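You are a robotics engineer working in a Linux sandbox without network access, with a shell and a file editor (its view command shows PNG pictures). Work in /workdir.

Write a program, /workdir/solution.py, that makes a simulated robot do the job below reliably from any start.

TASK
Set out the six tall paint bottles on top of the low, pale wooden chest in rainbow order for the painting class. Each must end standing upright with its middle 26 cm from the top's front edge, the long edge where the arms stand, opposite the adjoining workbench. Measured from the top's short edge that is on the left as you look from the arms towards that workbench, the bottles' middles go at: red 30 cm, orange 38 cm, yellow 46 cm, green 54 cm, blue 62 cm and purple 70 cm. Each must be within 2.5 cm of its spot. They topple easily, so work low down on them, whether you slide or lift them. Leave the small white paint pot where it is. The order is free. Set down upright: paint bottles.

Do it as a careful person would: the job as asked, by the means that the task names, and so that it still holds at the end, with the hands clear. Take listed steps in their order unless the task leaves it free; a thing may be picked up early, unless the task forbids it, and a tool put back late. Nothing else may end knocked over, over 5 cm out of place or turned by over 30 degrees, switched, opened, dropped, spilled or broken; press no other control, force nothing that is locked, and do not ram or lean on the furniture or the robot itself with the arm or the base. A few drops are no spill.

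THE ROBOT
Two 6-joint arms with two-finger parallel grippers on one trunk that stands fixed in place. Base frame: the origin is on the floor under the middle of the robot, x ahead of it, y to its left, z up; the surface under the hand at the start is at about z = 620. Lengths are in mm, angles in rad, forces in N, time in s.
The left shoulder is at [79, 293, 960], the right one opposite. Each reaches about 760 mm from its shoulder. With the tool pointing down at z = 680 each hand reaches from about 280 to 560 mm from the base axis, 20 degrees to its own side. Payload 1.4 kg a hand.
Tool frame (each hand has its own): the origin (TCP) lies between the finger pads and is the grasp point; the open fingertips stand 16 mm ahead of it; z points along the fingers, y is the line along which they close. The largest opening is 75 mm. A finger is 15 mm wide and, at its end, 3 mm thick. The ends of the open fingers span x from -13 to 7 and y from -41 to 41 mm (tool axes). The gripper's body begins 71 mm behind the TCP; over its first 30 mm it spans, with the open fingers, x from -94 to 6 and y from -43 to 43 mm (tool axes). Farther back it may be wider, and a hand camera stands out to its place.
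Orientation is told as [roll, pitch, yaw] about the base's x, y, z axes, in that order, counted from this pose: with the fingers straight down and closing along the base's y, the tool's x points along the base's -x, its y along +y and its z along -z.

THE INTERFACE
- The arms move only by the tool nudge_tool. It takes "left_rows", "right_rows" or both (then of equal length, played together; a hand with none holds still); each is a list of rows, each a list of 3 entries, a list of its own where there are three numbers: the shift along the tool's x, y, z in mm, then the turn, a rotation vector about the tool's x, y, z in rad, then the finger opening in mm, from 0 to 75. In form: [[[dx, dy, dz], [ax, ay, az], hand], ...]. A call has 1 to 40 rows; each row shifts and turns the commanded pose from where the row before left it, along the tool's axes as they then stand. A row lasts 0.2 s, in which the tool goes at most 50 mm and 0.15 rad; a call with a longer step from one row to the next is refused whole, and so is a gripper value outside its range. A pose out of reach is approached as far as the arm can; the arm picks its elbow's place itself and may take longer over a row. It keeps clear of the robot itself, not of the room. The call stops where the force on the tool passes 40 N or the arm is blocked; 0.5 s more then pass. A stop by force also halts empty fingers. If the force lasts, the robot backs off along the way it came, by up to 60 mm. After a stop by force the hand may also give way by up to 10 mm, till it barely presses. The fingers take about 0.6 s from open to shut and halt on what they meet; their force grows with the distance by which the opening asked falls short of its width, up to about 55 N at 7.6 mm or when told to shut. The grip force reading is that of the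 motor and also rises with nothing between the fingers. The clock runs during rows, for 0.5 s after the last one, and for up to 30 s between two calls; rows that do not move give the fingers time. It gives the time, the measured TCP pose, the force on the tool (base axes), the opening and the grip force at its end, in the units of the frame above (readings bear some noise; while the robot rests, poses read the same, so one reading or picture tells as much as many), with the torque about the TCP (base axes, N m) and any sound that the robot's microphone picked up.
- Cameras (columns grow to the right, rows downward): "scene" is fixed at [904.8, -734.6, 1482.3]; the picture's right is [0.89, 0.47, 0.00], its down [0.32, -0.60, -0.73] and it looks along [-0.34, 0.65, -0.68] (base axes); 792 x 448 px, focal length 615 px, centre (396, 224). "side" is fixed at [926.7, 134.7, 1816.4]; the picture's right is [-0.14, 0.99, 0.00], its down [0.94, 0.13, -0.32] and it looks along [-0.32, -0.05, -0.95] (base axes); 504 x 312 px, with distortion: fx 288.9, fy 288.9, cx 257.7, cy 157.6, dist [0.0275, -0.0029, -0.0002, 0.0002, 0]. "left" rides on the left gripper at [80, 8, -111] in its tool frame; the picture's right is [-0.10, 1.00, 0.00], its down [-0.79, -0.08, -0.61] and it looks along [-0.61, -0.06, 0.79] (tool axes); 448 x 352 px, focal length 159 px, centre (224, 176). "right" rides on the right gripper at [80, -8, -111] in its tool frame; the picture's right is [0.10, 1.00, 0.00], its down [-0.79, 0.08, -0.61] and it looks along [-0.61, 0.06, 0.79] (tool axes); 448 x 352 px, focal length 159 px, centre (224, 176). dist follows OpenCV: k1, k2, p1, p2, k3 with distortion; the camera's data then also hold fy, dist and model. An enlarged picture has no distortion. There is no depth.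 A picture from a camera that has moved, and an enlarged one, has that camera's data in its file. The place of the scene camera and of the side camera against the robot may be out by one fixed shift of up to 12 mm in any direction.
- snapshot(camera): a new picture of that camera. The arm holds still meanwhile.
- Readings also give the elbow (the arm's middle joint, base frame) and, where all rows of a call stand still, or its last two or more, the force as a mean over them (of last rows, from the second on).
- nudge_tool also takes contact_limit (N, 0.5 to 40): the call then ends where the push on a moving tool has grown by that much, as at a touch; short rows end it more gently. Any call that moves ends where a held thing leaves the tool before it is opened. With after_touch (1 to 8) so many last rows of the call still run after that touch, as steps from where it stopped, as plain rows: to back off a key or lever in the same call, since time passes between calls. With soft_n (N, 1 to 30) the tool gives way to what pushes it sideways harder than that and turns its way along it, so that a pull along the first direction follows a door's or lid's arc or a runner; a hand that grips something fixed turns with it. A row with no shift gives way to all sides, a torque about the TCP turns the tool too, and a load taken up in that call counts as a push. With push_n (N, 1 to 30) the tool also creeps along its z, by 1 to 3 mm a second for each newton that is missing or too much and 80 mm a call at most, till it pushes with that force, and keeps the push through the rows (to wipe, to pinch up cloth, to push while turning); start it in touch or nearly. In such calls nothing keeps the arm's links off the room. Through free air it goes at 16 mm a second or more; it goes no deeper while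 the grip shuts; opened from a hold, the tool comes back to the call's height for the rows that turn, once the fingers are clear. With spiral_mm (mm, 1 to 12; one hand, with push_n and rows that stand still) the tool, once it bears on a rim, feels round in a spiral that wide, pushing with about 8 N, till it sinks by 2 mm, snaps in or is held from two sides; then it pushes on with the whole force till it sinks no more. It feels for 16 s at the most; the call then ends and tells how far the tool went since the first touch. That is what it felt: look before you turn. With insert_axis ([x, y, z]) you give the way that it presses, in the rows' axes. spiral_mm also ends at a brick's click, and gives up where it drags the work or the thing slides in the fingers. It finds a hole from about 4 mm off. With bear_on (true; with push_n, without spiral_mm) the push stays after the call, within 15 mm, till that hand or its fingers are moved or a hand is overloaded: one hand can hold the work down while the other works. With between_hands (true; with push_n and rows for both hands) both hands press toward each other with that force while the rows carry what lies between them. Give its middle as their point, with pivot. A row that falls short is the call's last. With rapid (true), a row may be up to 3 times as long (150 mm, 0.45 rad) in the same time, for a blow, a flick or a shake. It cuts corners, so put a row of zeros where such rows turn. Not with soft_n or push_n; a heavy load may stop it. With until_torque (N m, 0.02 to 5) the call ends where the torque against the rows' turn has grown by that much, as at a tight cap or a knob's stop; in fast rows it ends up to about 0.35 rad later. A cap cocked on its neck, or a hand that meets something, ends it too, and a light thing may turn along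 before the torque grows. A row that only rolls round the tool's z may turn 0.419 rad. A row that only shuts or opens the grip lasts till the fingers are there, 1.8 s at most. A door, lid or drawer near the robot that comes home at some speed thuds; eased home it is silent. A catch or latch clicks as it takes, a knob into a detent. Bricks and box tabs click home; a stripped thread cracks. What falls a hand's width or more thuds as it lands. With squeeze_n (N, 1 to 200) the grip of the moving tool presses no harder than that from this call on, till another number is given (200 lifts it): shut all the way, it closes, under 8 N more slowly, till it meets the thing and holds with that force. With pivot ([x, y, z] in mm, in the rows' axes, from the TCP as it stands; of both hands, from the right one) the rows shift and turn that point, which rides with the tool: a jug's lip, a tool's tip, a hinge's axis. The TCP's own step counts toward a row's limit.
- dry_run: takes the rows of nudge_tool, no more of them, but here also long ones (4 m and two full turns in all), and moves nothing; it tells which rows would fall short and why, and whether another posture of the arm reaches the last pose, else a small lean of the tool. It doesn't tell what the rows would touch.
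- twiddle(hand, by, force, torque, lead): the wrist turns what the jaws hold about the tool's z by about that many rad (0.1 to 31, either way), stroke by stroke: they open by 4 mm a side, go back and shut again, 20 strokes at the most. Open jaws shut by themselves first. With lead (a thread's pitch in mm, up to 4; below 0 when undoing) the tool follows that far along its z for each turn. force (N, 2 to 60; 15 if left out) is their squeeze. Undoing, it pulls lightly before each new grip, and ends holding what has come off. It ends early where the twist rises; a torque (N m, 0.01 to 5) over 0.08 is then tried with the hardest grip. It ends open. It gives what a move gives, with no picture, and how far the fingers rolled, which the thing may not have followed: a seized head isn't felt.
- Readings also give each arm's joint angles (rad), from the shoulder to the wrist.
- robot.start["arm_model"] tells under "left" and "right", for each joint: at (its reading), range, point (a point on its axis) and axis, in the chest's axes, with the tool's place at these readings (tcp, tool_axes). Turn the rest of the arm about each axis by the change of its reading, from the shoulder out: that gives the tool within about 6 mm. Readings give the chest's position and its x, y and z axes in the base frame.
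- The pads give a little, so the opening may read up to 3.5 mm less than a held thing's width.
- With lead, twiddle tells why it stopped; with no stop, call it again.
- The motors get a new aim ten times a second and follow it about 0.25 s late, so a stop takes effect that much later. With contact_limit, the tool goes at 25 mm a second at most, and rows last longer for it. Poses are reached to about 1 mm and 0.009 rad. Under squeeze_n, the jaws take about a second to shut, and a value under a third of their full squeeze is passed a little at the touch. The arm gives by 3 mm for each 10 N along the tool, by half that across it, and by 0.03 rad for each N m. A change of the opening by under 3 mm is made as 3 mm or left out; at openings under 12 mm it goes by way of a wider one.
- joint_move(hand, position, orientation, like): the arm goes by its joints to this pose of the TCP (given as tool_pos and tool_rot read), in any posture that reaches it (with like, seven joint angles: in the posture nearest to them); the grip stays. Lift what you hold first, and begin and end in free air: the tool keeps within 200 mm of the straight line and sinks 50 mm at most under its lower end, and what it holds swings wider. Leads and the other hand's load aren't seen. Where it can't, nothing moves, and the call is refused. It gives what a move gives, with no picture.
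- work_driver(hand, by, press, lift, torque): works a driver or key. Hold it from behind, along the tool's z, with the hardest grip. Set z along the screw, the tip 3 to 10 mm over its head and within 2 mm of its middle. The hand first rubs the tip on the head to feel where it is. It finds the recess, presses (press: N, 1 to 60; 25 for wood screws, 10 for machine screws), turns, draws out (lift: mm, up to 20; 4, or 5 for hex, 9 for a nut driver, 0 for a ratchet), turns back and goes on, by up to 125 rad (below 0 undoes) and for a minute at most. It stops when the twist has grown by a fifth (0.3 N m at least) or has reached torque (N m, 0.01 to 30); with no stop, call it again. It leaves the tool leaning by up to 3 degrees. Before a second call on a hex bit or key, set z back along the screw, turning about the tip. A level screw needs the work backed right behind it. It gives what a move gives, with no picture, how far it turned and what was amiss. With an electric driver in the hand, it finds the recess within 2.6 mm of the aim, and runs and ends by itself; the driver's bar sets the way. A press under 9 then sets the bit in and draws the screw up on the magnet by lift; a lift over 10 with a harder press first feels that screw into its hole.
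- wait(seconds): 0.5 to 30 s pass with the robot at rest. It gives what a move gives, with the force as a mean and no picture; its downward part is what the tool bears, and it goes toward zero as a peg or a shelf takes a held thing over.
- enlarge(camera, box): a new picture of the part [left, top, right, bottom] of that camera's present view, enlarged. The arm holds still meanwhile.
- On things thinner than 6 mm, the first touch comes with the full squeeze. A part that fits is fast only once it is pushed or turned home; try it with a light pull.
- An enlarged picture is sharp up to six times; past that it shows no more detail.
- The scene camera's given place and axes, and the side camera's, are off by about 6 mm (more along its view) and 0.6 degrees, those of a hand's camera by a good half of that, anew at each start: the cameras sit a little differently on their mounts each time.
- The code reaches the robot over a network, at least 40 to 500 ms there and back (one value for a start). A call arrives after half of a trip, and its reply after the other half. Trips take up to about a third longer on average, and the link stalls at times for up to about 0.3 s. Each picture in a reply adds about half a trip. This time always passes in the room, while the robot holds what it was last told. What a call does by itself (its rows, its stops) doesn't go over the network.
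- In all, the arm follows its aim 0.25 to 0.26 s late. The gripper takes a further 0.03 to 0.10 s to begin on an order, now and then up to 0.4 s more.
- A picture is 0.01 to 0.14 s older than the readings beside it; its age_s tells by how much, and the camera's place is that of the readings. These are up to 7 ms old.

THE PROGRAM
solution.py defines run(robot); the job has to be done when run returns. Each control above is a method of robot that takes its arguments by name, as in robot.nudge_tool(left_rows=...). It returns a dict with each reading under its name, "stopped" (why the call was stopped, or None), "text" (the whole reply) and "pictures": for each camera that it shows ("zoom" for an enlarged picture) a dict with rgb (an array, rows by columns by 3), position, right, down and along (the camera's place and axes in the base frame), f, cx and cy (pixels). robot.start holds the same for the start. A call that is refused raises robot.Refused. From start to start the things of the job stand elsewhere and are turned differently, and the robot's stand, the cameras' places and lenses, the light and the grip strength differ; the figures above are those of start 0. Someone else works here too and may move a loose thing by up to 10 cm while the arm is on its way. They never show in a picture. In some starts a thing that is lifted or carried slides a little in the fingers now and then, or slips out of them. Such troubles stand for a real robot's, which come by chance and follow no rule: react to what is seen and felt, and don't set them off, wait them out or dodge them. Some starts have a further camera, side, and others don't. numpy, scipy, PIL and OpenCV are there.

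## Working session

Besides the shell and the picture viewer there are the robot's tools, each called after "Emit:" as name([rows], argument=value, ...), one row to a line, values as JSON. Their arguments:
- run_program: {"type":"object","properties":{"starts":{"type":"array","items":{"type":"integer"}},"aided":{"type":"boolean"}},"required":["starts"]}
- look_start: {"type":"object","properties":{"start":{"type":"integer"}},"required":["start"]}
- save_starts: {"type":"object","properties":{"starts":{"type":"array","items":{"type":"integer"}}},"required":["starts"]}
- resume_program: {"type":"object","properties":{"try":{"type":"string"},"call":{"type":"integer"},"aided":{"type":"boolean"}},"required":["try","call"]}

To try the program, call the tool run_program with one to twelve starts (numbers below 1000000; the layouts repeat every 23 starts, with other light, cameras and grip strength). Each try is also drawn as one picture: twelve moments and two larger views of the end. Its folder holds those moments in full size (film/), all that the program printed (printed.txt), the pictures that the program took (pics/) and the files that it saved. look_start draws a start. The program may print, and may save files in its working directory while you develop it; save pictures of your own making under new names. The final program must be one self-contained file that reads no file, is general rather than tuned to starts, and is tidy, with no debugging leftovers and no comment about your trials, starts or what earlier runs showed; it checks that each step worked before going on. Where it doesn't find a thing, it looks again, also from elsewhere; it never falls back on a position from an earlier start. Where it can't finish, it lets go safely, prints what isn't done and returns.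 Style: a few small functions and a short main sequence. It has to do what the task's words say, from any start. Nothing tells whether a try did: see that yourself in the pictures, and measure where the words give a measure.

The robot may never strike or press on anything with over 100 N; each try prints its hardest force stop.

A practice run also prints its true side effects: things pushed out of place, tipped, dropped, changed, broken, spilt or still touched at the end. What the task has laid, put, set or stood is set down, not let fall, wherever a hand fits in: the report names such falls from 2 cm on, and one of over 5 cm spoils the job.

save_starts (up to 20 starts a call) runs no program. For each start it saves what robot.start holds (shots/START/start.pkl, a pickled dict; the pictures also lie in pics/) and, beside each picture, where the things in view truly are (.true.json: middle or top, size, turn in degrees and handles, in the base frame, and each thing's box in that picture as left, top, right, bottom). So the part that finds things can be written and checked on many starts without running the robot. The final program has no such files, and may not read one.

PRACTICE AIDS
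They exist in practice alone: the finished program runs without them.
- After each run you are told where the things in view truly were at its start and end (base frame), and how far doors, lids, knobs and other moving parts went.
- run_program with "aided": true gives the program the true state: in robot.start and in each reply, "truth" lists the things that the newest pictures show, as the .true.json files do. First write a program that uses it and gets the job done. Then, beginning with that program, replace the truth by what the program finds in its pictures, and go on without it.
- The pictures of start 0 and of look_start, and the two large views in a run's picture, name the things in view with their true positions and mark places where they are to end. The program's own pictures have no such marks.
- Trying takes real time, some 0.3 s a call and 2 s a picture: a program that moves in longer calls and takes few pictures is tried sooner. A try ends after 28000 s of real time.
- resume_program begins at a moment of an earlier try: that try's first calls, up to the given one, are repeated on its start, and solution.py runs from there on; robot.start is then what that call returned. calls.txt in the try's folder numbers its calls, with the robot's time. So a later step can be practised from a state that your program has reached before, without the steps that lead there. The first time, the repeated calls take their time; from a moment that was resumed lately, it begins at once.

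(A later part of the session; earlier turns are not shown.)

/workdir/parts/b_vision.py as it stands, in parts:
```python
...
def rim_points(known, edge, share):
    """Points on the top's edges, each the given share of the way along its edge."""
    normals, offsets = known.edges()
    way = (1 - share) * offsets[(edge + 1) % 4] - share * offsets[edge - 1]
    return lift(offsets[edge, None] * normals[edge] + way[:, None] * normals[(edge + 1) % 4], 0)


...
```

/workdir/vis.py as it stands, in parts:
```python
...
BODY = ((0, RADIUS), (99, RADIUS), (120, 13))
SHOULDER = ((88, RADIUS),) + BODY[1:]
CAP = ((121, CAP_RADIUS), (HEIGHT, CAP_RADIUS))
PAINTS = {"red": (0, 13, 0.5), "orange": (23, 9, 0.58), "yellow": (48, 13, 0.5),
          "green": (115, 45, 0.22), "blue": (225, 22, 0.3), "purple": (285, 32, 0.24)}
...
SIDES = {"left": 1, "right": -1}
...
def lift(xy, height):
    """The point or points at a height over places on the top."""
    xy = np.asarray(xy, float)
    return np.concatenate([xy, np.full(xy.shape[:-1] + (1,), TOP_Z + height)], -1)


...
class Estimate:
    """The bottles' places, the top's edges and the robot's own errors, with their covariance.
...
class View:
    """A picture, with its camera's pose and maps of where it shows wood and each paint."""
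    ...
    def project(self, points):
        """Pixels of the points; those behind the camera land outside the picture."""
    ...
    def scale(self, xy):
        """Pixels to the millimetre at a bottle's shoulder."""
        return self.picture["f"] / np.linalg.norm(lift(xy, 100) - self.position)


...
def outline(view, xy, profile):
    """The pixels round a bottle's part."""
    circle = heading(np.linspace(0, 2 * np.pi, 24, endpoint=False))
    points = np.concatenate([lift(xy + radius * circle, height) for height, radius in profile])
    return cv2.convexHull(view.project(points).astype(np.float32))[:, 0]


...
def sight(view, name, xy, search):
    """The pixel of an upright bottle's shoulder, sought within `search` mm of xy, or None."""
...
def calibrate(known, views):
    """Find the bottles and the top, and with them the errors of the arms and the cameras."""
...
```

```bash
cd /workdir && head -c 12000 runs/010_start13/log.txt
```

```text
  1 1.9 joint right 0 tcp [ 339.2 -440.   977.7] F [3.5, -4.5, 1.6] w 75.0 
  2 3.2 joint left 0 tcp [470.3 120.4 895. ] F [6.9, -3.7, 0.0] w 75.0 
  4 5.0 joint left 0 tcp [428.3  60.4 892.1] F [-4.8, 6.9, -1.2] w 75.0 
  6 7.5 joint left 0 tcp [361.2 200.  879.2] F [4.2, -1.9, -1.0] w 75.0 
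  8 9.8 joint left 0 tcp [448.1 301.  891.9] F [-6.3, -0.8, -1.6] w 75.0 
  10 11.5 joint left 0 tcp [479.  399.1 951.3] F [-11.4, -2.8, -4.5] w 75.0 
  12 13.5 joint left 0 tcp [340.  440.7 978.2] F [2.9, 5.8, 2.8] w 75.0 
  14 15.8 joint right 0 tcp [ 467.4 -120.6  901.9] F [-7.3, -4.1, -0.2] w 75.0 
  16 17.6 joint right 0 tcp [428.9 -60.1 893.4] F [2.0, 0.8, 0.9] w 75.0 
  18 20.1 joint right 0 tcp [ 360.4 -200.2  878.2] F [4.2, 2.3, -0.6] w 75.0 (array([11.3,  6.5]), 0, 620.0) 
  20 22.3 joint right 0 tcp [ 448.9 -300.6  891.9] F [-6.3, 1.6, -1.2] w 75.0 
  22 24.1 joint right 0 tcp [ 479.7 -399.7  952.4] F [-10.3, 3.5, -4.0] w 75.0 
  24 26.2 joint right 0 tcp [ 340.  -440.5  982.5] F [1.3, -2.0, 2.3] w 75.0 
look 31 seen 4 4 3 4 4 4 jump [1. 0. 1. 1. 1. 1.] miss [288. 185. 136. 192. 125. 194.] pot [772. -84.] off [-7.1 -2.9] err [1. 2. 1. 1. 1. 0.]
MOVE red left  12 [303.3 -31.2] [492.2 186.4] [-90. -90.] 42
  32 39.8 joint left 0 tcp [305.5 -27.9 899.7] F [1.0, 0.7, 1.7] w 75.0 (array([0.1, 4.5]), 0, 620.0) 
  33 41.4 nudge left 4 tcp [304.6 -29.1 804.7] F [1.3, 0.9, 1.8] w 75.0 (array([-1.1,  5.4]), 0, 620.0) 
look 36 seen 2 3 2 3 3 3 jump [1. 1. 2. 0. 0. 1.] miss [289. 186. 135. 192. 126. 193.] pot [772. -78.] off [-6.8 -3.4] err [1. 2. 1. 0. 1. 0.]
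  38 49.6 nudge left 6 tcp [301.6 -25.1 675.3] F [-0.9, 1.5, 3.1] w 75.0 (array([2.8, 8.4]), 0, 620.0) 
  39 52.2 nudge left 2 tcp [302.6 -26.5 676.3] F [-0.7, 0.3, 1.8] w 49.6 (array([1.5, 7.4]), 0, 620.0) 
  grip 56.3 3.6 shift [-0.7  1.1]
  40 61.0 nudge left 40 tcp [475.2 207.7 675.1] F [-4.1, -1.3, 0.4] w 49.6 (array([2.1, 7.7]), 1, 620.0) 
  41 62.2 nudge left 2 tcp [488.4 193.2 674.8] F [-7.6, -1.4, 1.0] w 49.6 (array([1.2, 7.6]), 1, 620.0) 
  42 63.5 nudge left 3 tcp [495.2 190.3 674.4] F [-3.7, -0.6, 1.4] w 49.6 (array([1.4, 6.8]), 1, 620.0) 
  43 65.8 nudge left 2 tcp [495.7 191.4 674.7] F [0.8, -1.0, 0.3] w 62.7 (array([1.5, 6.3]), 0, 620.0) 
  44 67.9 nudge left 7 tcp [494.3 191.2 887.1] F [-1.4, -0.1, -1.5] w 62.7 (array([1.2, 7.7]), 0, 620.0) 
look 48 seen 2 4 2 3 4 4 jump [0. 1. 2. 1. 0. 0.] miss [  2. 185. 133. 192. 126. 193.] pot [772. -84.] off [-6.8 -3.6] err [1. 3. 2. 0. 1. 0.]
MOVE orange right  8 [670.9  56.9] [492.5 106.6] [ 52.5 105. ] 18
  49 72.5 joint left 0 tcp [343.1 441.1 979.1] F [2.2, 2.5, -0.4] w 62.7 
  50 74.3 joint right 0 tcp [662.4  65.9 900. ] F [-5.7, -2.4, -1.4] w 75.0 (array([  2.3, -16.4]), 0, 620.0) 
  51 75.9 nudge right 4 tcp [670.9  56.4 811.1] F [-0.3, 0.2, 3.1] w 75.0 (array([ 5. , -3.9]), 0, 620.0) 
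look 54 seen 3 2 2 2 3 3 jump [1. 1. 2. 1. 0. 1.] miss [  3. 185. 135. 192. 126. 192.] pot [772. -84.] off [-7.2 -2.9] err [1. 3. 0. 1. 1. 1.]
  56 79.3 nudge right 2 tcp [671.3  55.9 810. ] F [0.5, -0.6, 1.6] w 75.0 (array([ 5.2, -3.2]), 0, 620.0) 
  57 81.5 nudge right 7 tcp [669.8  54.4 880.9] F [4.1, 1.5, -1.8] w 75.0 (array([ 7.3, -3.6]), 0, 620.0) 
TROUBLE things are not where they were
look 61 seen 3 1 2 2 3 3 jump [0. 6. 0. 0. 1. 2.] miss [  3. 197. 136. 192. 125. 194.] pot [772. -84.] off [-5.2 -4.3] err [ 2. 10.  2.  2.  2.  2.]
MOVE orange right  12 [680.8  49.3] [492.5 105.9] [ 52.5 105. ] 19
  62 85.4 joint right 0 tcp [677.5  48.  900.7] F [-16.6, -7.2, -1.0] w 75.0 (array([7.6, 6.5]), 0, 620.0) 
  63 87.0 nudge right 4 tcp [680.2  47.7 809.6] F [5.8, 3.2, 1.6] w 75.0 (array([6.2, 8.8]), 0, 620.0) 
look 66 seen 3 2 2 2 3 3 jump [0. 9. 0. 0. 1. 1.] miss [  3. 188. 136. 192. 126. 194.] pot [772. -90.] off [-6.3 -3.5] err [1. 3. 1. 1. 1. 1.]
  68 90.4 nudge right 6 tcp [679.7  46.5 802.1] F [4.1, 2.8, -0.6] w 75.0 (array([7.4, 9.2]), 0, 620.0) stopped in row 1 (right hand): the force on the tool changed
  69 91.5 nudge right 2 tcp [679.6  46.6 802.1] F [4.2, 2.0, -1.7] w 75.0 (array([7.5, 9. ]), 0, 620.0) 
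  70 93.8 nudge right 7 tcp [680.2  43.6 889.3] F [-0.2, 0.7, -2.5] w 75.0 (array([ 9.4, 11.3]), 0, 620.0) 
TROUBLE the right hand stopped: stopped in row 1 (right hand): the force on the tool changed by as much as was asked; the commanded pose now lies on the row's line, as far along as the tool got
look 74 seen 3 2 2 2 3 3 jump [ 0. 22.  0.  0.  1.  1.] miss [  3. 185. 136. 192. 126. 194.] pot [772. -90.] off [-6.8 -2.9] err [0. 3. 1. 1. 2. 1.]
MOVE orange right  12 [671.1  57.9] [492.6 105.6] [ 52.5 105. ] 18
  75 97.7 joint right 0 tcp [669.   52.8 883.2] F [9.3, 4.2, -0.9] w 75.0 (array([ 9. , -3.2]), 0, 620.0) 
  76 99.3 nudge right 4 tcp [670.3  56.  811.7] F [0.0, 1.0, 2.6] w 75.0 (array([ 5.7, -4.1]), 0, 620.0) 
look 79 seen 3 2 2 2 3 3 jump [0. 1. 0. 0. 1. 2.] miss [  3. 185. 136. 192. 126. 192.] pot [772. -90.] off [-7.2 -3.2] err [1. 3. 0. 1. 2. 1.]
  81 102.8 nudge right 2 tcp [670.4  55.7 811.2] F [-4.4, -2.3, 1.7] w 75.0 (array([ 5.9, -3.8]), 0, 620.0) 
  82 105.0 nudge right 7 tcp [669.2  54.5 878.6] F [-2.8, -0.7, -2.5] w 75.0 (array([ 7.5, -4.1]), 0, 620.0) 
TROUBLE the orange bottle does not stand under the hand
look 86 seen 3 2 2 2 3 3 jump [ 0. 23.  0.  0.  1.  1.] miss [  3. 185. 137. 192. 125. 193.] pot [772. -90.] off [-6.7 -2.9] err [0. 3. 1. 1. 2. 1.]
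MOVE yellow left  12 [420.9 141.4] [740. 410.] [37.5 30. ] 47
  87 113.0 joint right 0 tcp [ 338.8 -440.   980.3] F [3.3, -4.6, 2.5] w 75.0 
  88 115.0 joint left 0 tcp [418.7 138.1 899. ] F [-0.5, 0.0, 0.5] w 62.7 (array([10.9, -0.9]), 0, 620.0) 
  89 116.6 nudge left 4 tcp [418.  136.6 803.1] F [-0.7, -0.4, 1.3] w 74.6 (array([12.5, -0.1]), 0, 620.0) 
look 92 seen 3 3 2 3 3 3 jump [1. 2. 2. 1. 1. 1.] miss [  2. 185. 135. 193. 126. 194.] pot [772. -78.] off [-6.4 -4.1] err [1. 2. 0. 1. 1. 0.]
  94 124.7 nudge left 6 tcp [415.7 137.8 676.7] F [-2.1, 2.4, 3.5] w 74.6 (array([13.5, -2.5]), 0, 620.0) 
  95 127.3 nudge left 2 tcp [417.5 137.6 676.6] F [1.0, -2.6, -0.7] w 49.0 (array([12.6, -4.1]), 0, 620.0) 
  grip 56.6 3.9 shift [-0.5 -1.2]
  96 136.1 nudge left 40 tcp [662.3 408.9 676.5] F [-7.6, -0.1, 3.9] w 49.0 (array([12.7, -1.4]), 2, 620.0) 
  97 138.2 nudge left 7 tcp [732.7 408.6 677. ] F [-12.2, -0.1, 5.2] w 49.0 (array([12.5, -1. ]), 2, 620.0) 
  98 139.4 nudge left 2 tcp [738.6 408.2 676.3] F [-14.5, -0.9, 5.6] w 49.0 (array([12.3, -1.5]), 1, 620.0) 
  99 141.8 nudge left 2 tcp [738.6 409.5 677. ] F [1.0, 0.3, 0.7] w 62.9 (array([10.7, -2.2]), 0, 620.0) 
  100 144.2 nudge left 7 tcp [736.8 409.  879.4] F [-9.4, -0.2, -1.2] w 62.9 (array([12.6, -2.7]), 0, 620.0) 
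look 104 seen 3 3 1 2 2 3 jump [1. 1. 3. 1. 0. 0.] miss [  2. 185. 460. 193. 126. 193.] pot [772. -78.] off [-6.  -3.6] err [1. 2. 2. 1. 2. 1.]
MOVE orange left  12 [671.2  56.1] [493.1 105.9] [15.  52.5] 18
  105 148.2 joint left 0 tcp [662.3  37.  886.2] F [6.3, -5.7, -0.7] w 62.9 (array([19. , 17.2]), 0, 620.0) 
  106 149.8 nudge left 4 tcp [669.9  55.3 807.3] F [0.6, 0.1, 1.4] w 75.0 (array([7.6, 0.8]), 0, 620.0) 
look 109 seen 3 2 2 3 3 3 jump [1. 1. 1. 0. 0. 1.] miss [  3. 186. 459. 193. 126. 192.] pot [772. -78.] off [-6.1 -4.1] err [0. 2. 2. 1. 1. 1.]
  111 154.5 nudge left 6 tcp [666.6  54.4 769.8] F [7.3, -3.3, -3.4] w 75.0 (array([11. ,  0.8]), 0, 620.0) stopped in row 3 (left hand): the force on the tool changed 
  112 155.7 nudge left 2 tcp [666.6  54.9 769.5] F [2.4, -1.7, -1.1] w 75.0 (array([10.8,  0.3]), 0, 620.0) 
  113 157.9 nudge left 7 tcp [664.4  56.7 885.5] F [-6.6, 5.3, -2.3] w 75.0 (array([12.5, -2. ]), 0, 620.0) 
TROUBLE the left hand stopped: stopped in row 3 (left hand): the force on the tool changed by as much as was asked; the commanded pose now lies on the row's line, as far along as the tool got
look 117 seen 3 2 3 3 3 3 jump [0. 1. 0. 0. 0. 1.] miss [  3. 185. 459. 194. 126. 193.] pot [778. -78.] off [-6.  -4.1] err [0. 0. 3. 2. 1. 0.]
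MOVE orange left  12 [671.3  54.3] [493.5 106.2] [15.  52.5] 18
  118 161.7 joint left 0 tcp [666.8  55.3 889.8] F [-8.4, 5.3, -1.5] w 75.0 (array([10.6, -0. ]), 0, 620.0) 
  119 163.3 nudge left 4 tcp [670.3  55.3 810.8] F [-7.7, 4.1, 2.8] w 75.0 (array([7.2, 0.9]), 0, 620.0) 
look 122 seen 3 2 2 3 3 3 jump [0. 0. 1. 0. 0. 1.] miss [  3. 186. 458. 194. 126. 192.] pot [772. -78.] off [-6.  -4.2] err [0. 1. 2. 2. 1. 1.]
  124 168.0 nudge left 6 tcp [664.3  56.3 769.5] F [2.4, -0.2, -1.5] w 75.0 (array([12.7, -1.6]), 0, 620.0) stopped in row 3 (left hand): the force on the tool changed 
  125 169.2 nudge left 2 tcp [664.3  56.3 769.5] F [1.9, -0.7, -2.6] w 75.0 (array([12.7, -1.6]), 0, 620.0) 
  126 171.4 nudge left 7 tcp [664.1  55.7 888.1] F [-3.0, 2.4, -2.2] w 75.0 (array([13. , -1.1]), 0, 620.0) 
TROUBLE the left hand stopped: stopped in row 3 (left hand): the force on the tool changed by as much as was asked; the commanded pose now lies on the row's line, as far along as the tool got
look 130 seen 3 2 3 3 3 3 jump [0. 2. 1. 0. 0. 1.] miss [  2. 185. 459. 194. 126. 193.] pot [778. -78.] off [-5.9 -4. ] err [0. 1. 2. 2. 1. 1.]
MOVE orange left  12 [671.4  54.9] [493.7 106.4] [15.  52.5] 18
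  131 175.4 joint left 0 tcp [667.1  54.7 893.2] F [-5.3, 3.7, -0.4] w 75.0 (array([10.5,  0.7]), 0, 620.0) 
  132 177.1 nudge left 4 tcp [669.1  53.4 808.8] F [-2.8, 0.9, 1.8] w 75.0 (array([8.8, 2.5]), 0, 620.0) 
look 135 seen 3 2 2 3 3 3 jump [0. 0. 1. 0. 0. 1.] miss [  2. 185. 458. 194. 126. 192.] pot [772. -78.] off [-5.9 -4.1] err [0. 1. 1. 1. 1. 1.]
  137 181.6 nudge left 6 tcp [665.   54.7 773.6] F [-3.3, 3.0, -0.7] w 75.0 (array([12.4,  0.2]), 0, 620.0) stopped in row 3 (left hand): the force on the tool changed 
  138 182.8 nudge left 2 tcp [665.   54.7 773.8] F [-2.6, 0.5, -0.5] w 75.0 (array([12.4,  0.1]), 0, 620.0) 
  139 185.0 nudge left 7 tcp [665.3  55.3 888.7] F [-1.6, 2.0, -2.4] w 75.0 (array([12. , -0.5]), 0, 620.0) 
TROUBLE the left hand stopped: stopped in row 3 (left hand): the force on the tool changed by as much as was asked; the commanded pose now lies on the row's line, as far along as the tool got
look 143 seen 3 2 3 3 3 3 jump [0. 2. 0. 0. 0. 1.] miss [  2. 185. 459. 194. 126. 193.] pot [778. -78.] off [-5.8 -4. ] err [0. 1. 2. 1. 1. 0.]
MOVE orange left  12 [671.6  54.5] [493.9 106.5] [15.  52.5] 18
  144 190.2 joint left 0 tcp [665.9  55.2 888.7] F [-3.6, 2.4, -1.4] w 75.0 (array([11.5, -0.2]), 0, 620.0) 
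  145 191.8 nudge left 4 tcp [670.6  51.9 810.4] F [-3.8, 2.2, 3.2] w 75.0 (array([7.8, 4.3]), 0, 620.0) 
look 148 seen 3 2 2 3 3 3 jump [0. 0. 1. 0. 0. 1.] miss [  2. 185. 458. 194. 126. 192.] pot [772. -78.] off [-5.8 -4.1] err [0. 1. 1. 1. 1. 1.]
  150 197.1 nudge left 6 tcp [664.1  54.3 752.6] F [2.0, -0.6, -1.2] w 75.0 (array([13.4,  0.2]), 0, 620.0) stopped in row 3 (left hand): the force on the tool changed 
  151 198.3 nudge left 2 tcp [664.1  54.3 752.5] F [1.9, -0.4, -0.7] w 75.0 (array([13.4,  0.2]), 0, 620.0) 
  152 200.5 nudge left 7 tcp [663.2  55.1 887.4] F [1.4, -0.4, -4.4] w 75.0 (array([14. , -0.9]), 0, 620.0) 
TROUBLE the left hand stopped: stopped in row 3 (left hand): the force on the tool changed by as much as was asked; the commanded pose now lies on the row's line, as far along as the tool got
look 156 seen 3 2 3 3 3 3 jump [0. 2. 0. 0. 0. 1.] miss [  2. 185. 458. 194. 126. 193.] pot [778. -78.] off [-5.7 -4.1] err [0. 0. 2. 1. 1. 0.]
MOVE orange right  12 [671.5  54.2] [494.1 106.5] [52.5 67.5] 18
  157 207.0 joint left 0 tcp [341.2 443.1 978.3] F [2.7, 2.6, 2.1] w 75.0 
  158 208.8 joint right 0 tcp [665.4  63.  905. ] F [-14.6, -6.0, -0.5] w 75.0 (array([  2.9, -12.3]), 0, 620.0) 
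  159 210.4 nudge right 4 tcp [672.2  51.4 808.6] F [-2.2, -0.5, 2.1] w 75.0 (array([8.2, 0.3]), 0, 620.0) 
look 162 seen 3 2 3 2 3 3 jump [1. 2. 0. 1. 0. 1.] miss [  3. 185. 459. 194. 127. 192.] pot [772. -90.] off [-5.8 -3.4] err [1. 2. 2. 1. 2. 1.]
  164 213.8 nudge right 6 tcp [671.5  49.3 799.3] F [4.9, 3.4, -1.2] w 75.0 (array([10.3,  0.9]), 
```

View /workdir/runs/010_start13/film.png

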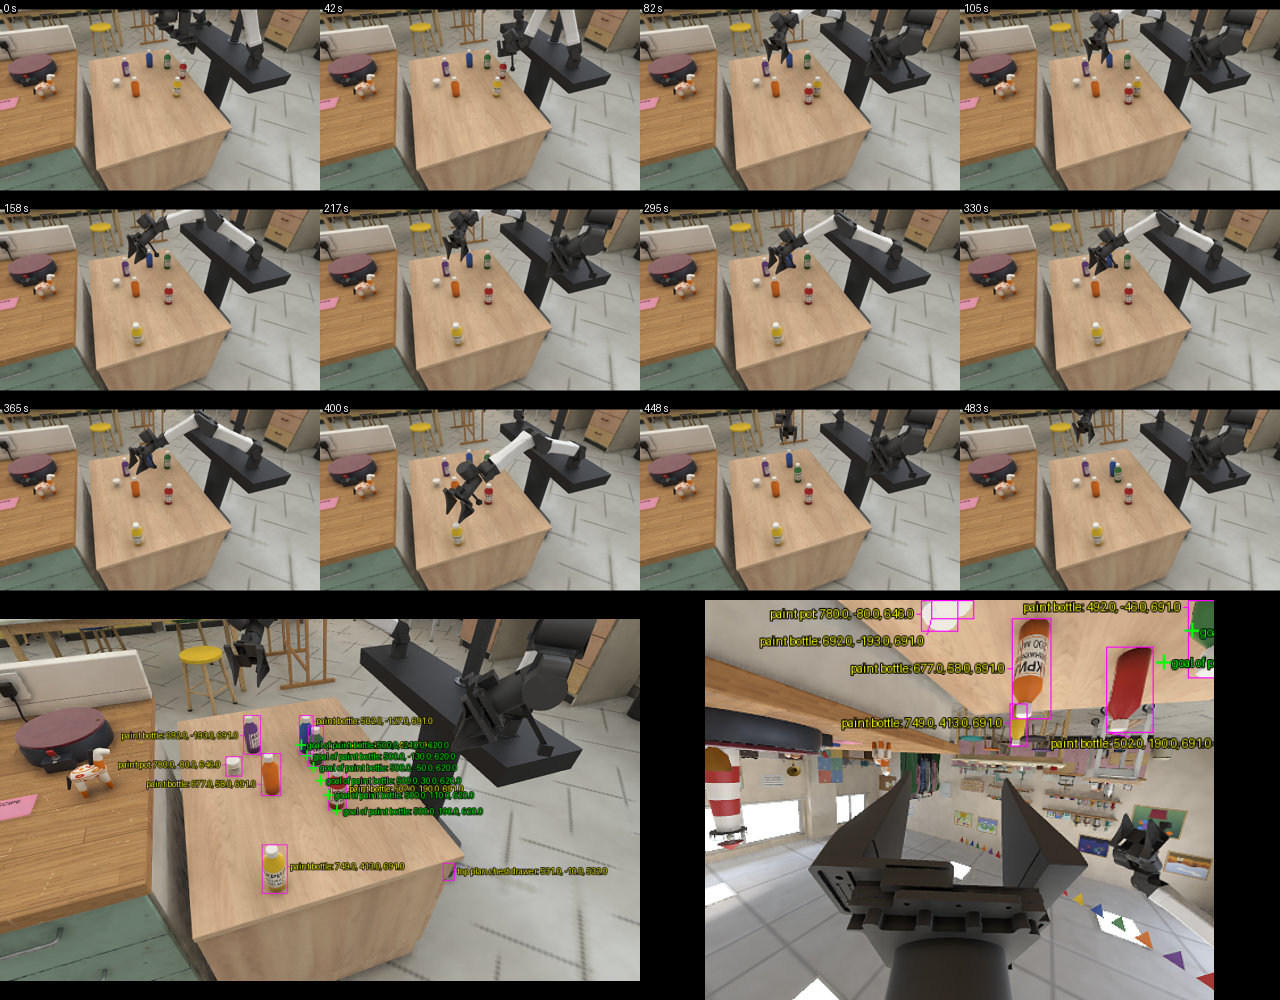

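```bash
cd /workdir && ls runs/010_start13/pics | head -30; cat > mont.py <<'EOF'
import sys,pickle,cv2,numpy as np
R=pickle.load(open(sys.argv[1]+'/rec.pkl','rb'))
ims=[]
for n in map(int,sys.argv[2:]):
    for c,p in R[n][2]['pictures'].items():
        im=cv2.resize(p['rgb'][...,::-1],(448,352)).copy();cv2.putText(im,f'{n} {c}',(5,345),0,0.7,(0,255,255),2);ims.append(im)
while len(ims)%3: ims.append(ims[0]*0)
cv2.imwrite('m0.png',np.vstack([np.hstack(ims[i:i+3]) for i in range(0,len(ims),3)]))
EOF
python mont.py runs/010_start13 37 55 67 80 93 110; python - <<'EOF'
import pickle
R=pickle.load(open('/workdir/runs/010_start13/rec.pkl','rb'))
print([(i,n,list(r['pictures'])) for i,(n,kw,r) in enumerate(R[30:46],30)])
EOF
```

```text
000_left.json
000_left.png
000_right.json
000_right.png
000_scene.json
000_scene.png
000_side.json
000_side.png
003_left.json
003_left.png
006_left.json
006_left.png
008_left.json
008_left.png
010_left.json
010_left.png
013_left.json
013_left.png
015_left.json
015_left.png
018_right.json
018_right.png
020_right.json
020_right.png
022_right.json
022_right.png
025_right.json
025_right.png
027_right.json
027_right.png
[(30, 'snapshot', ['left']), (31, 'snapshot', ['right']), (32, 'joint_move', []), (33, 'nudge_tool', []), (34, 'snapshot', ['scene']), (35, 'snapshot', ['side']), (36, 'snapshot', ['right']), (37, 'snapshot', ['left']), (38, 'nudge_tool', []), (39, 'nudge_tool', []), (40, 'nudge_tool', []), (41, 'nudge_tool', []), (42, 'nudge_tool', []), (43, 'nudge_tool', []), (44, 'nudge_tool', []), (45, 'snapshot', ['scene'])]
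```

View /workdir/m0.png

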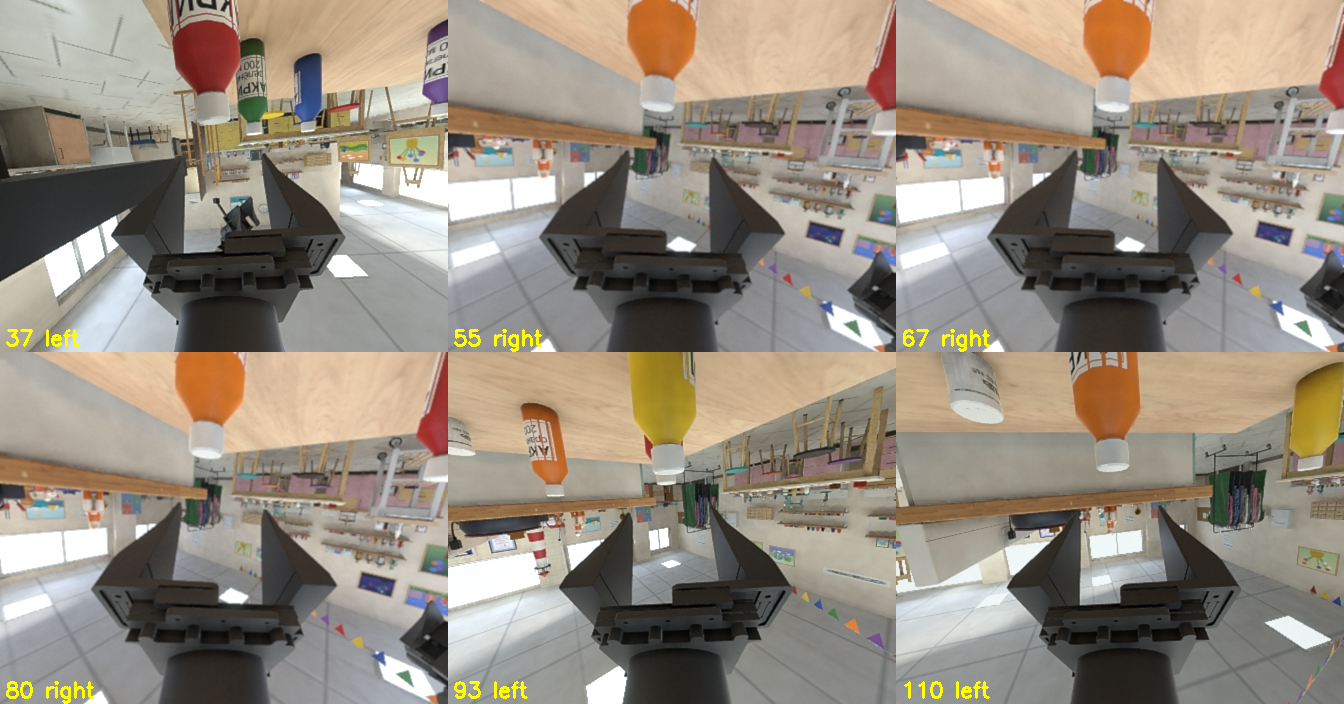

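```bash
cd /workdir && cat > replay.py <<'EOF'
from vis import *
import pickle
np.set_printoptions(precision=2,suppress=True,linewidth=200)
def load(run):
    R=pickle.load(open(run+'/rec.pkl','rb'));st=R[0][2];k=Estimate()
    V=[View(c,p,st,k) for c,p in st['pictures'].items()]
    for n,kw,r in R[1:]:
        if n=='nudge_tool':break
        if n=='snapshot':V+=[View(c,p,st,k) for c,p in r['pictures'].items()]
    calibrate(k,V)
    return R,k
def view(R,n,k):
    (c,p),=R[n][2]['pictures'].items()
    return View(c,p,R[0][2],k)
EOF
cat > d1.py <<'EOF'
from replay import *
R,k=load('runs/010_start13')
ims=[]
for n,name in ((37,'red'),(55,'orange'),(67,'orange'),(80,'orange'),(93,'yellow'),(110,'orange')):
    v=view(R,n,k);im=cv2.resize(v.picture['rgb'][...,::-1],None,fx=3,fy=3);cv=cv2.resize(np.repeat((v.cover[name]*255).astype(np.uint8)[...,None],3,2),None,fx=3,fy=3)
    for I in im,cv:
        for prof in (BODY,CAP,SHOULDER):cv2.polylines(I,[np.round(outline(v,k[name],prof)*3+1).astype(np.int32)],True,(0,255,0))
    ims.append(np.vstack([im[:400,400:900],cv[:400,400:900]]))
    s=sight(v,name,k[name],25);print(n,None if s is None else s-v.project(lift(k[name],100)),v.scale(k[name]))
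cv2.imwrite('m0.png',cv2.resize(np.vstack([np.hstack(ims[:3]),np.hstack(ims[3:])]),None,fx=.8,fy=.8))
EOF
python d1.py
```

```text
37 [-0.93  0.85] 1.0117175184291212
55 [-20.88   3.79] 1.0024860676048815
67 [-25.57   3.74] 0.9890209682932436
80 None 0.9905338192348565
93 [-0.77 -0.24] 0.9867357601702451
110 [-2.04  0.33] 0.9967452699791387
```

View /workdir/m0.png

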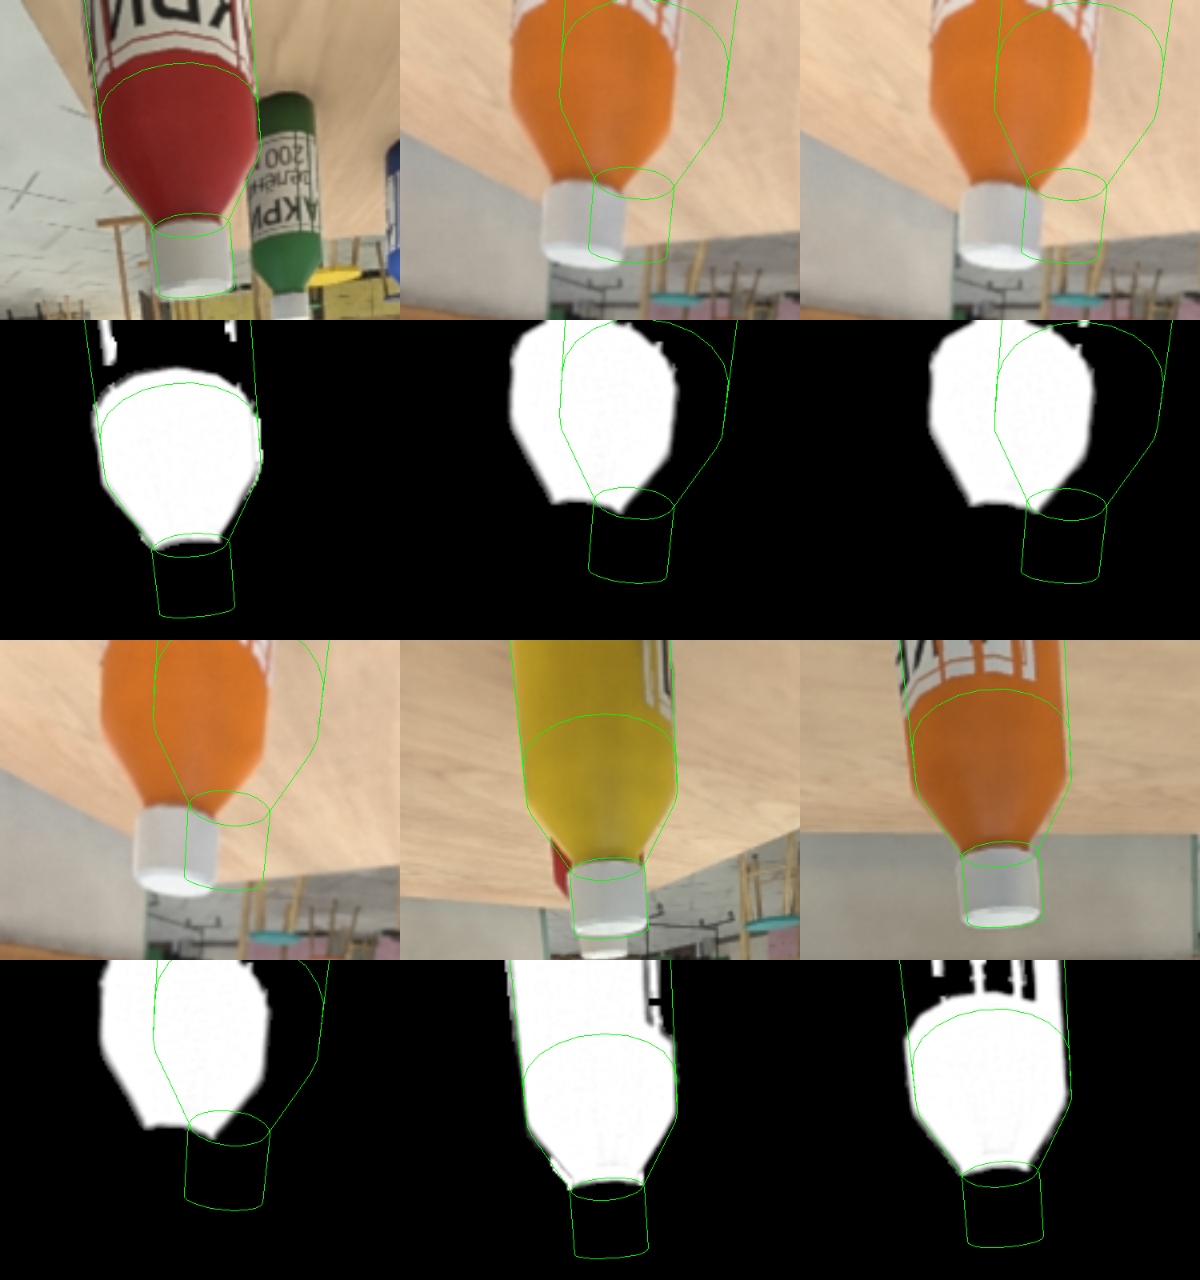

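```bash
cd /workdir && cat >> replay.py <<'EOF'
def overlay(v,k,z=2):
    im=cv2.resize(v.picture['rgb'][...,::-1],None,fx=z,fy=z)
    for name in PAINTS:
        for prof in (BODY,CAP):
            o=outline(v,k[name],prof)
            if np.ptp(o,axis=0).max()<300:cv2.polylines(im,[np.round(o*z+(z-1)/2).astype(np.int32)],True,(0,255,0))
    e,s=np.repeat(np.arange(4),60),np.tile(np.linspace(0,1,60),4)
    for p in v.project(rim_points(k,e,s)):cv2.circle(im,tuple(np.round(p*z+(z-1)/2).astype(int).tolist()),1,(255,0,255),-1)
    return im
EOF
cat > d1.py <<'EOF'
from replay import *
R,k=load('runs/010_start13')
for h in SIDES:print(h,np.degrees(k['arm',h][:6]),k['arm',h][6:],k[h][:3],np.degrees(k[h][3:]))
ims=[]
for n in (55,80,110,15,17,19):
    v=view(R,n,k);ims.append(overlay(v,k)[:420]);print(n,v.camera,np.degrees(v.joints))
cv2.imwrite('m0.png',np.vstack([np.hstack(ims[i:i+2]) for i in (0,2,4)]))
print(R[51][2]['right_joint angles'],R[51][2]['right_tool_pos'],R[51][2]['right_tool_rot'],R[55][2]['pictures']['right']['position'])
EOF
python d1.py; grep -n -A12 "MOVE \(green\|blue\|purple\)" runs/010_start13/log.txt | cut -c1-170 | head -70
```

```text
left [-0.08 -0.06  0.75  0.57  0.46  1.25] [-1.05 -2.03 -1.21] [ 2.4   1.35 -4.74] [0.24 0.09 0.04]
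right [-0.34 -0.33 -0.28  5.94  1.92  0.02] [ 16.92  -5.78 -10.59] [ 2.14  5.65 -3.06] [-0.32  0.29  0.17]
55 right [ 27.21  72.1   34.26  -5.69  20.5  -12.9 ]
80 right [ 27.25  71.51  34.51  -5.38  20.72 -12.59]
110 left [-29.29  67.6   43.03   0.65  37.37 -26.17]
15 right [ 28.33  22.72  84.61  30.22 -20.1   32.67]
17 right [ 42.84  41.11  57.4   71.25 -40.54  95.71]
19 right [ 12.47 -14.12 143.56 -16.28  13.83 -10.17]
[0.475, 1.258, 0.0, 0.838, -0.099, 1.211, -0.223] [667.1, 67.5, 834.6] [-0.154, -1.168, 1.033] [592.4 -42.6 803.6]
220:MOVE green left  12 [ 361.7 -193. ] [494.5 -52.7] [-45. -45.] 14
221-  321 415.4 joint left 0 tcp [ 360.  -190.6  888.5] F [1.6, -4.8, -3.3] w 75.0 (array([3.8, 6.1]), 0, 620.0) 
222-  322 416.9 nudge left 4 tcp [ 358.4 -192.1  806.6] F [-0.9, 1.6, 3.6] w 75.0 (array([3.8, 8.3]), 0, 620.0) 
223-look 325 seen 2 2 2 2 3 3 jump [0. 0. 1. 0. 0. 0.] miss [  2. 185. 457. 193. 126. 193.] pot [772. -84.] off [-5.2 -3.5] err [0. 1. 1. 1. 1. 0.]
224-  327 425.1 nudge left 6 tcp [ 362.6 -193.   676.3] F [-1.6, 2.5, 3.1] w 75.0 (array([0.3, 5.9]), 0, 620.0) 
225-  328 427.5 nudge left 2 tcp [ 363.6 -194.   677.1] F [-0.9, 1.9, 2.3] w 48.8 (array([-1.1,  4.6]), 0, 620.0) 
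226-  grip 57.1 5.2 shift [ 6.2 -3.9]
227-  329 432.1 nudge left 19 tcp [486.5 -52.1 675.3] F [-1.5, -0.4, -1.5] w 48.8 (array([-0.4,  2.5]), 1, 620.0) 
228-  330 433.5 nudge left 3 tcp [491.3 -47.8 675.1] F [-1.9, -0.6, -0.1] w 48.8 (array([-0.8,  3.2]), 1, 620.0) 
229-  331 434.9 nudge left 2 tcp [492.3 -47.2 675.1] F [-1.3, 0.8, 0.9] w 62.7 (array([-1.1,  0.6]), 0, 620.0) 
230-  332 437.2 nudge left 7 tcp [490.9 -46.  888.4] F [0.4, 0.0, -2.8] w 62.7 (array([0.7, 0.8]), 0, 620.0) 
231-look 336 seen 3 2 2 3 4 4 jump [0. 0. 0. 8. 1. 1.] miss [  2. 185. 457.   8. 126. 194.] pot [772. -84.] off [-5.1 -3.8] err [1. 1. 0. 1. 0. 1.]
232:MOVE blue right  12 [ 487.6 -259.1] [ 494.2 -133.1] [75. 75.] 12
233-  337 445.1 joint left 0 tcp [341.4 442.7 977.7] F [1.8, 1.9, 1.7] w 62.7 
234-  338 446.4 joint right 0 tcp [ 483.9 -262.5  891.3] F [-6.1, 3.5, -1.0] w 75.0 (array([ 9.7, -6.8]), 0, 620.0) 
235-  339 448.0 nudge right 4 tcp [ 488.8 -263.5  804.6] F [1.0, -0.2, 1.0] w 75.0 (array([ 9.3, -1.8]), 0, 620.0) 
236-look 342 seen 3 3 3 3 3 3 jump [2. 2. 1. 1. 0. 1.] miss [  2. 185. 458.   8. 126. 193.] pot [772. -90.] off [-5.2 -2.7] err [0. 1. 1. 1. 1. 0.]
237-  344 456.2 nudge right 6 tcp [ 481.  -270.5  676.6] F [-3.2, 1.5, 3.3] w 75.0 (array([18.1, -7.5]), 0, 620.0) 
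238-  345 458.5 nudge right 2 tcp [ 484.4 -271.   676.7] F [-2.0, 1.1, 4.5] w 49.5 (array([17.7, -4. ]), 0, 620.0) 
239-  grip 56.7 4.8 shift [-3.8 -6.8]
240-  346 461.7 nudge right 12 tcp [ 492.8 -140.5  677.5] F [-0.7, -0.8, 0.9] w 49.1 (array([14.7, -6.6]), 1, 620.0) 
241-  347 462.9 nudge right 2 tcp [ 493.3 -138.2  677.2] F [-1.9, -1.2, 3.3] w 49.1 (array([15.3, -5.8]), 1, 620.0) 
242-  348 464.3 nudge right 2 tcp [ 494.3 -137.8  677.5] F [-1.8, -1.4, 2.9] w 63.2 (array([12.4, -4.5]), 0, 620.0) 
243-  349 466.5 nudge right 7 tcp [ 492.2 -138.9  887.7] F [0.9, -0.6, -2.8] w 63.2 (array([14.1, -6.4]), 0, 620.0) 
244-look 353 seen 4 4 3 2 2 3 jump [1. 1. 0. 3. 4. 1.] miss [  2. 185. 458.   8.   4. 193.] pot [772. -90.] off [-5.2 -3.2] err [1. 2. 1. 3. 1. 0.]
245:MOVE purple right  12 [ 686.9 -196.3] [ 494.3 -213.1] [60.  67.5] 19
246-  354 474.0 joint right 0 tcp [ 685.6 -198.4  903.3] F [-11.6, -0.2, -0.6] w 63.2 (array([ 7.9, -2.9]), 0, 620.0) 
247-  355 475.6 nudge right 4 tcp [ 686.8 -197.8  812.4] F [-7.8, -0.2, 3.0] w 75.0 (array([ 6.7, -2.1]), 0, 620.0) 
248-look 358 seen 3 3 3 3 2 3 jump [0. 0. 0. 0. 0. 0.] miss [  2. 185. 458.   8.   4. 193.] pot [772. -90.] off [-5.1 -3.1] err [1. 2. 1. 3. 1. 0.]
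249-  360 479.2 nudge right 2 tcp [ 686.7 -198.1  812.1] F [-1.0, -0.2, 1.8] w 75.0 (array([ 7., -2.]), 0, 620.0) 
250-  361 481.4 nudge right 7 tcp [ 686.1 -197.2  881.2] F [-1.8, 0.8, -2.8] w 75.0 (array([ 6.6, -3.1]), 0, 620.0) 
251-TROUBLE the purple bottle does not stand under the hand
252-look 365 seen 3 2 3 3 2 3 jump [3. 3. 0. 0. 0. 0.] miss [  3. 188. 458.   8.   4. 193.] pot [772. -90.] off [-4.4 -3.3] err [1. 2. 2. 3. 0. 1.]
253-arms [-0.1  0.1  0.6  0.8  0.4  1.3  2.4 -1.8 -2.3] [-0.4  0.7  0.1  4.9  1.9 -0.1 18.8 -4.9 -5.6] top [594.4 -13.   -0. ] ['scene', 'side']
```

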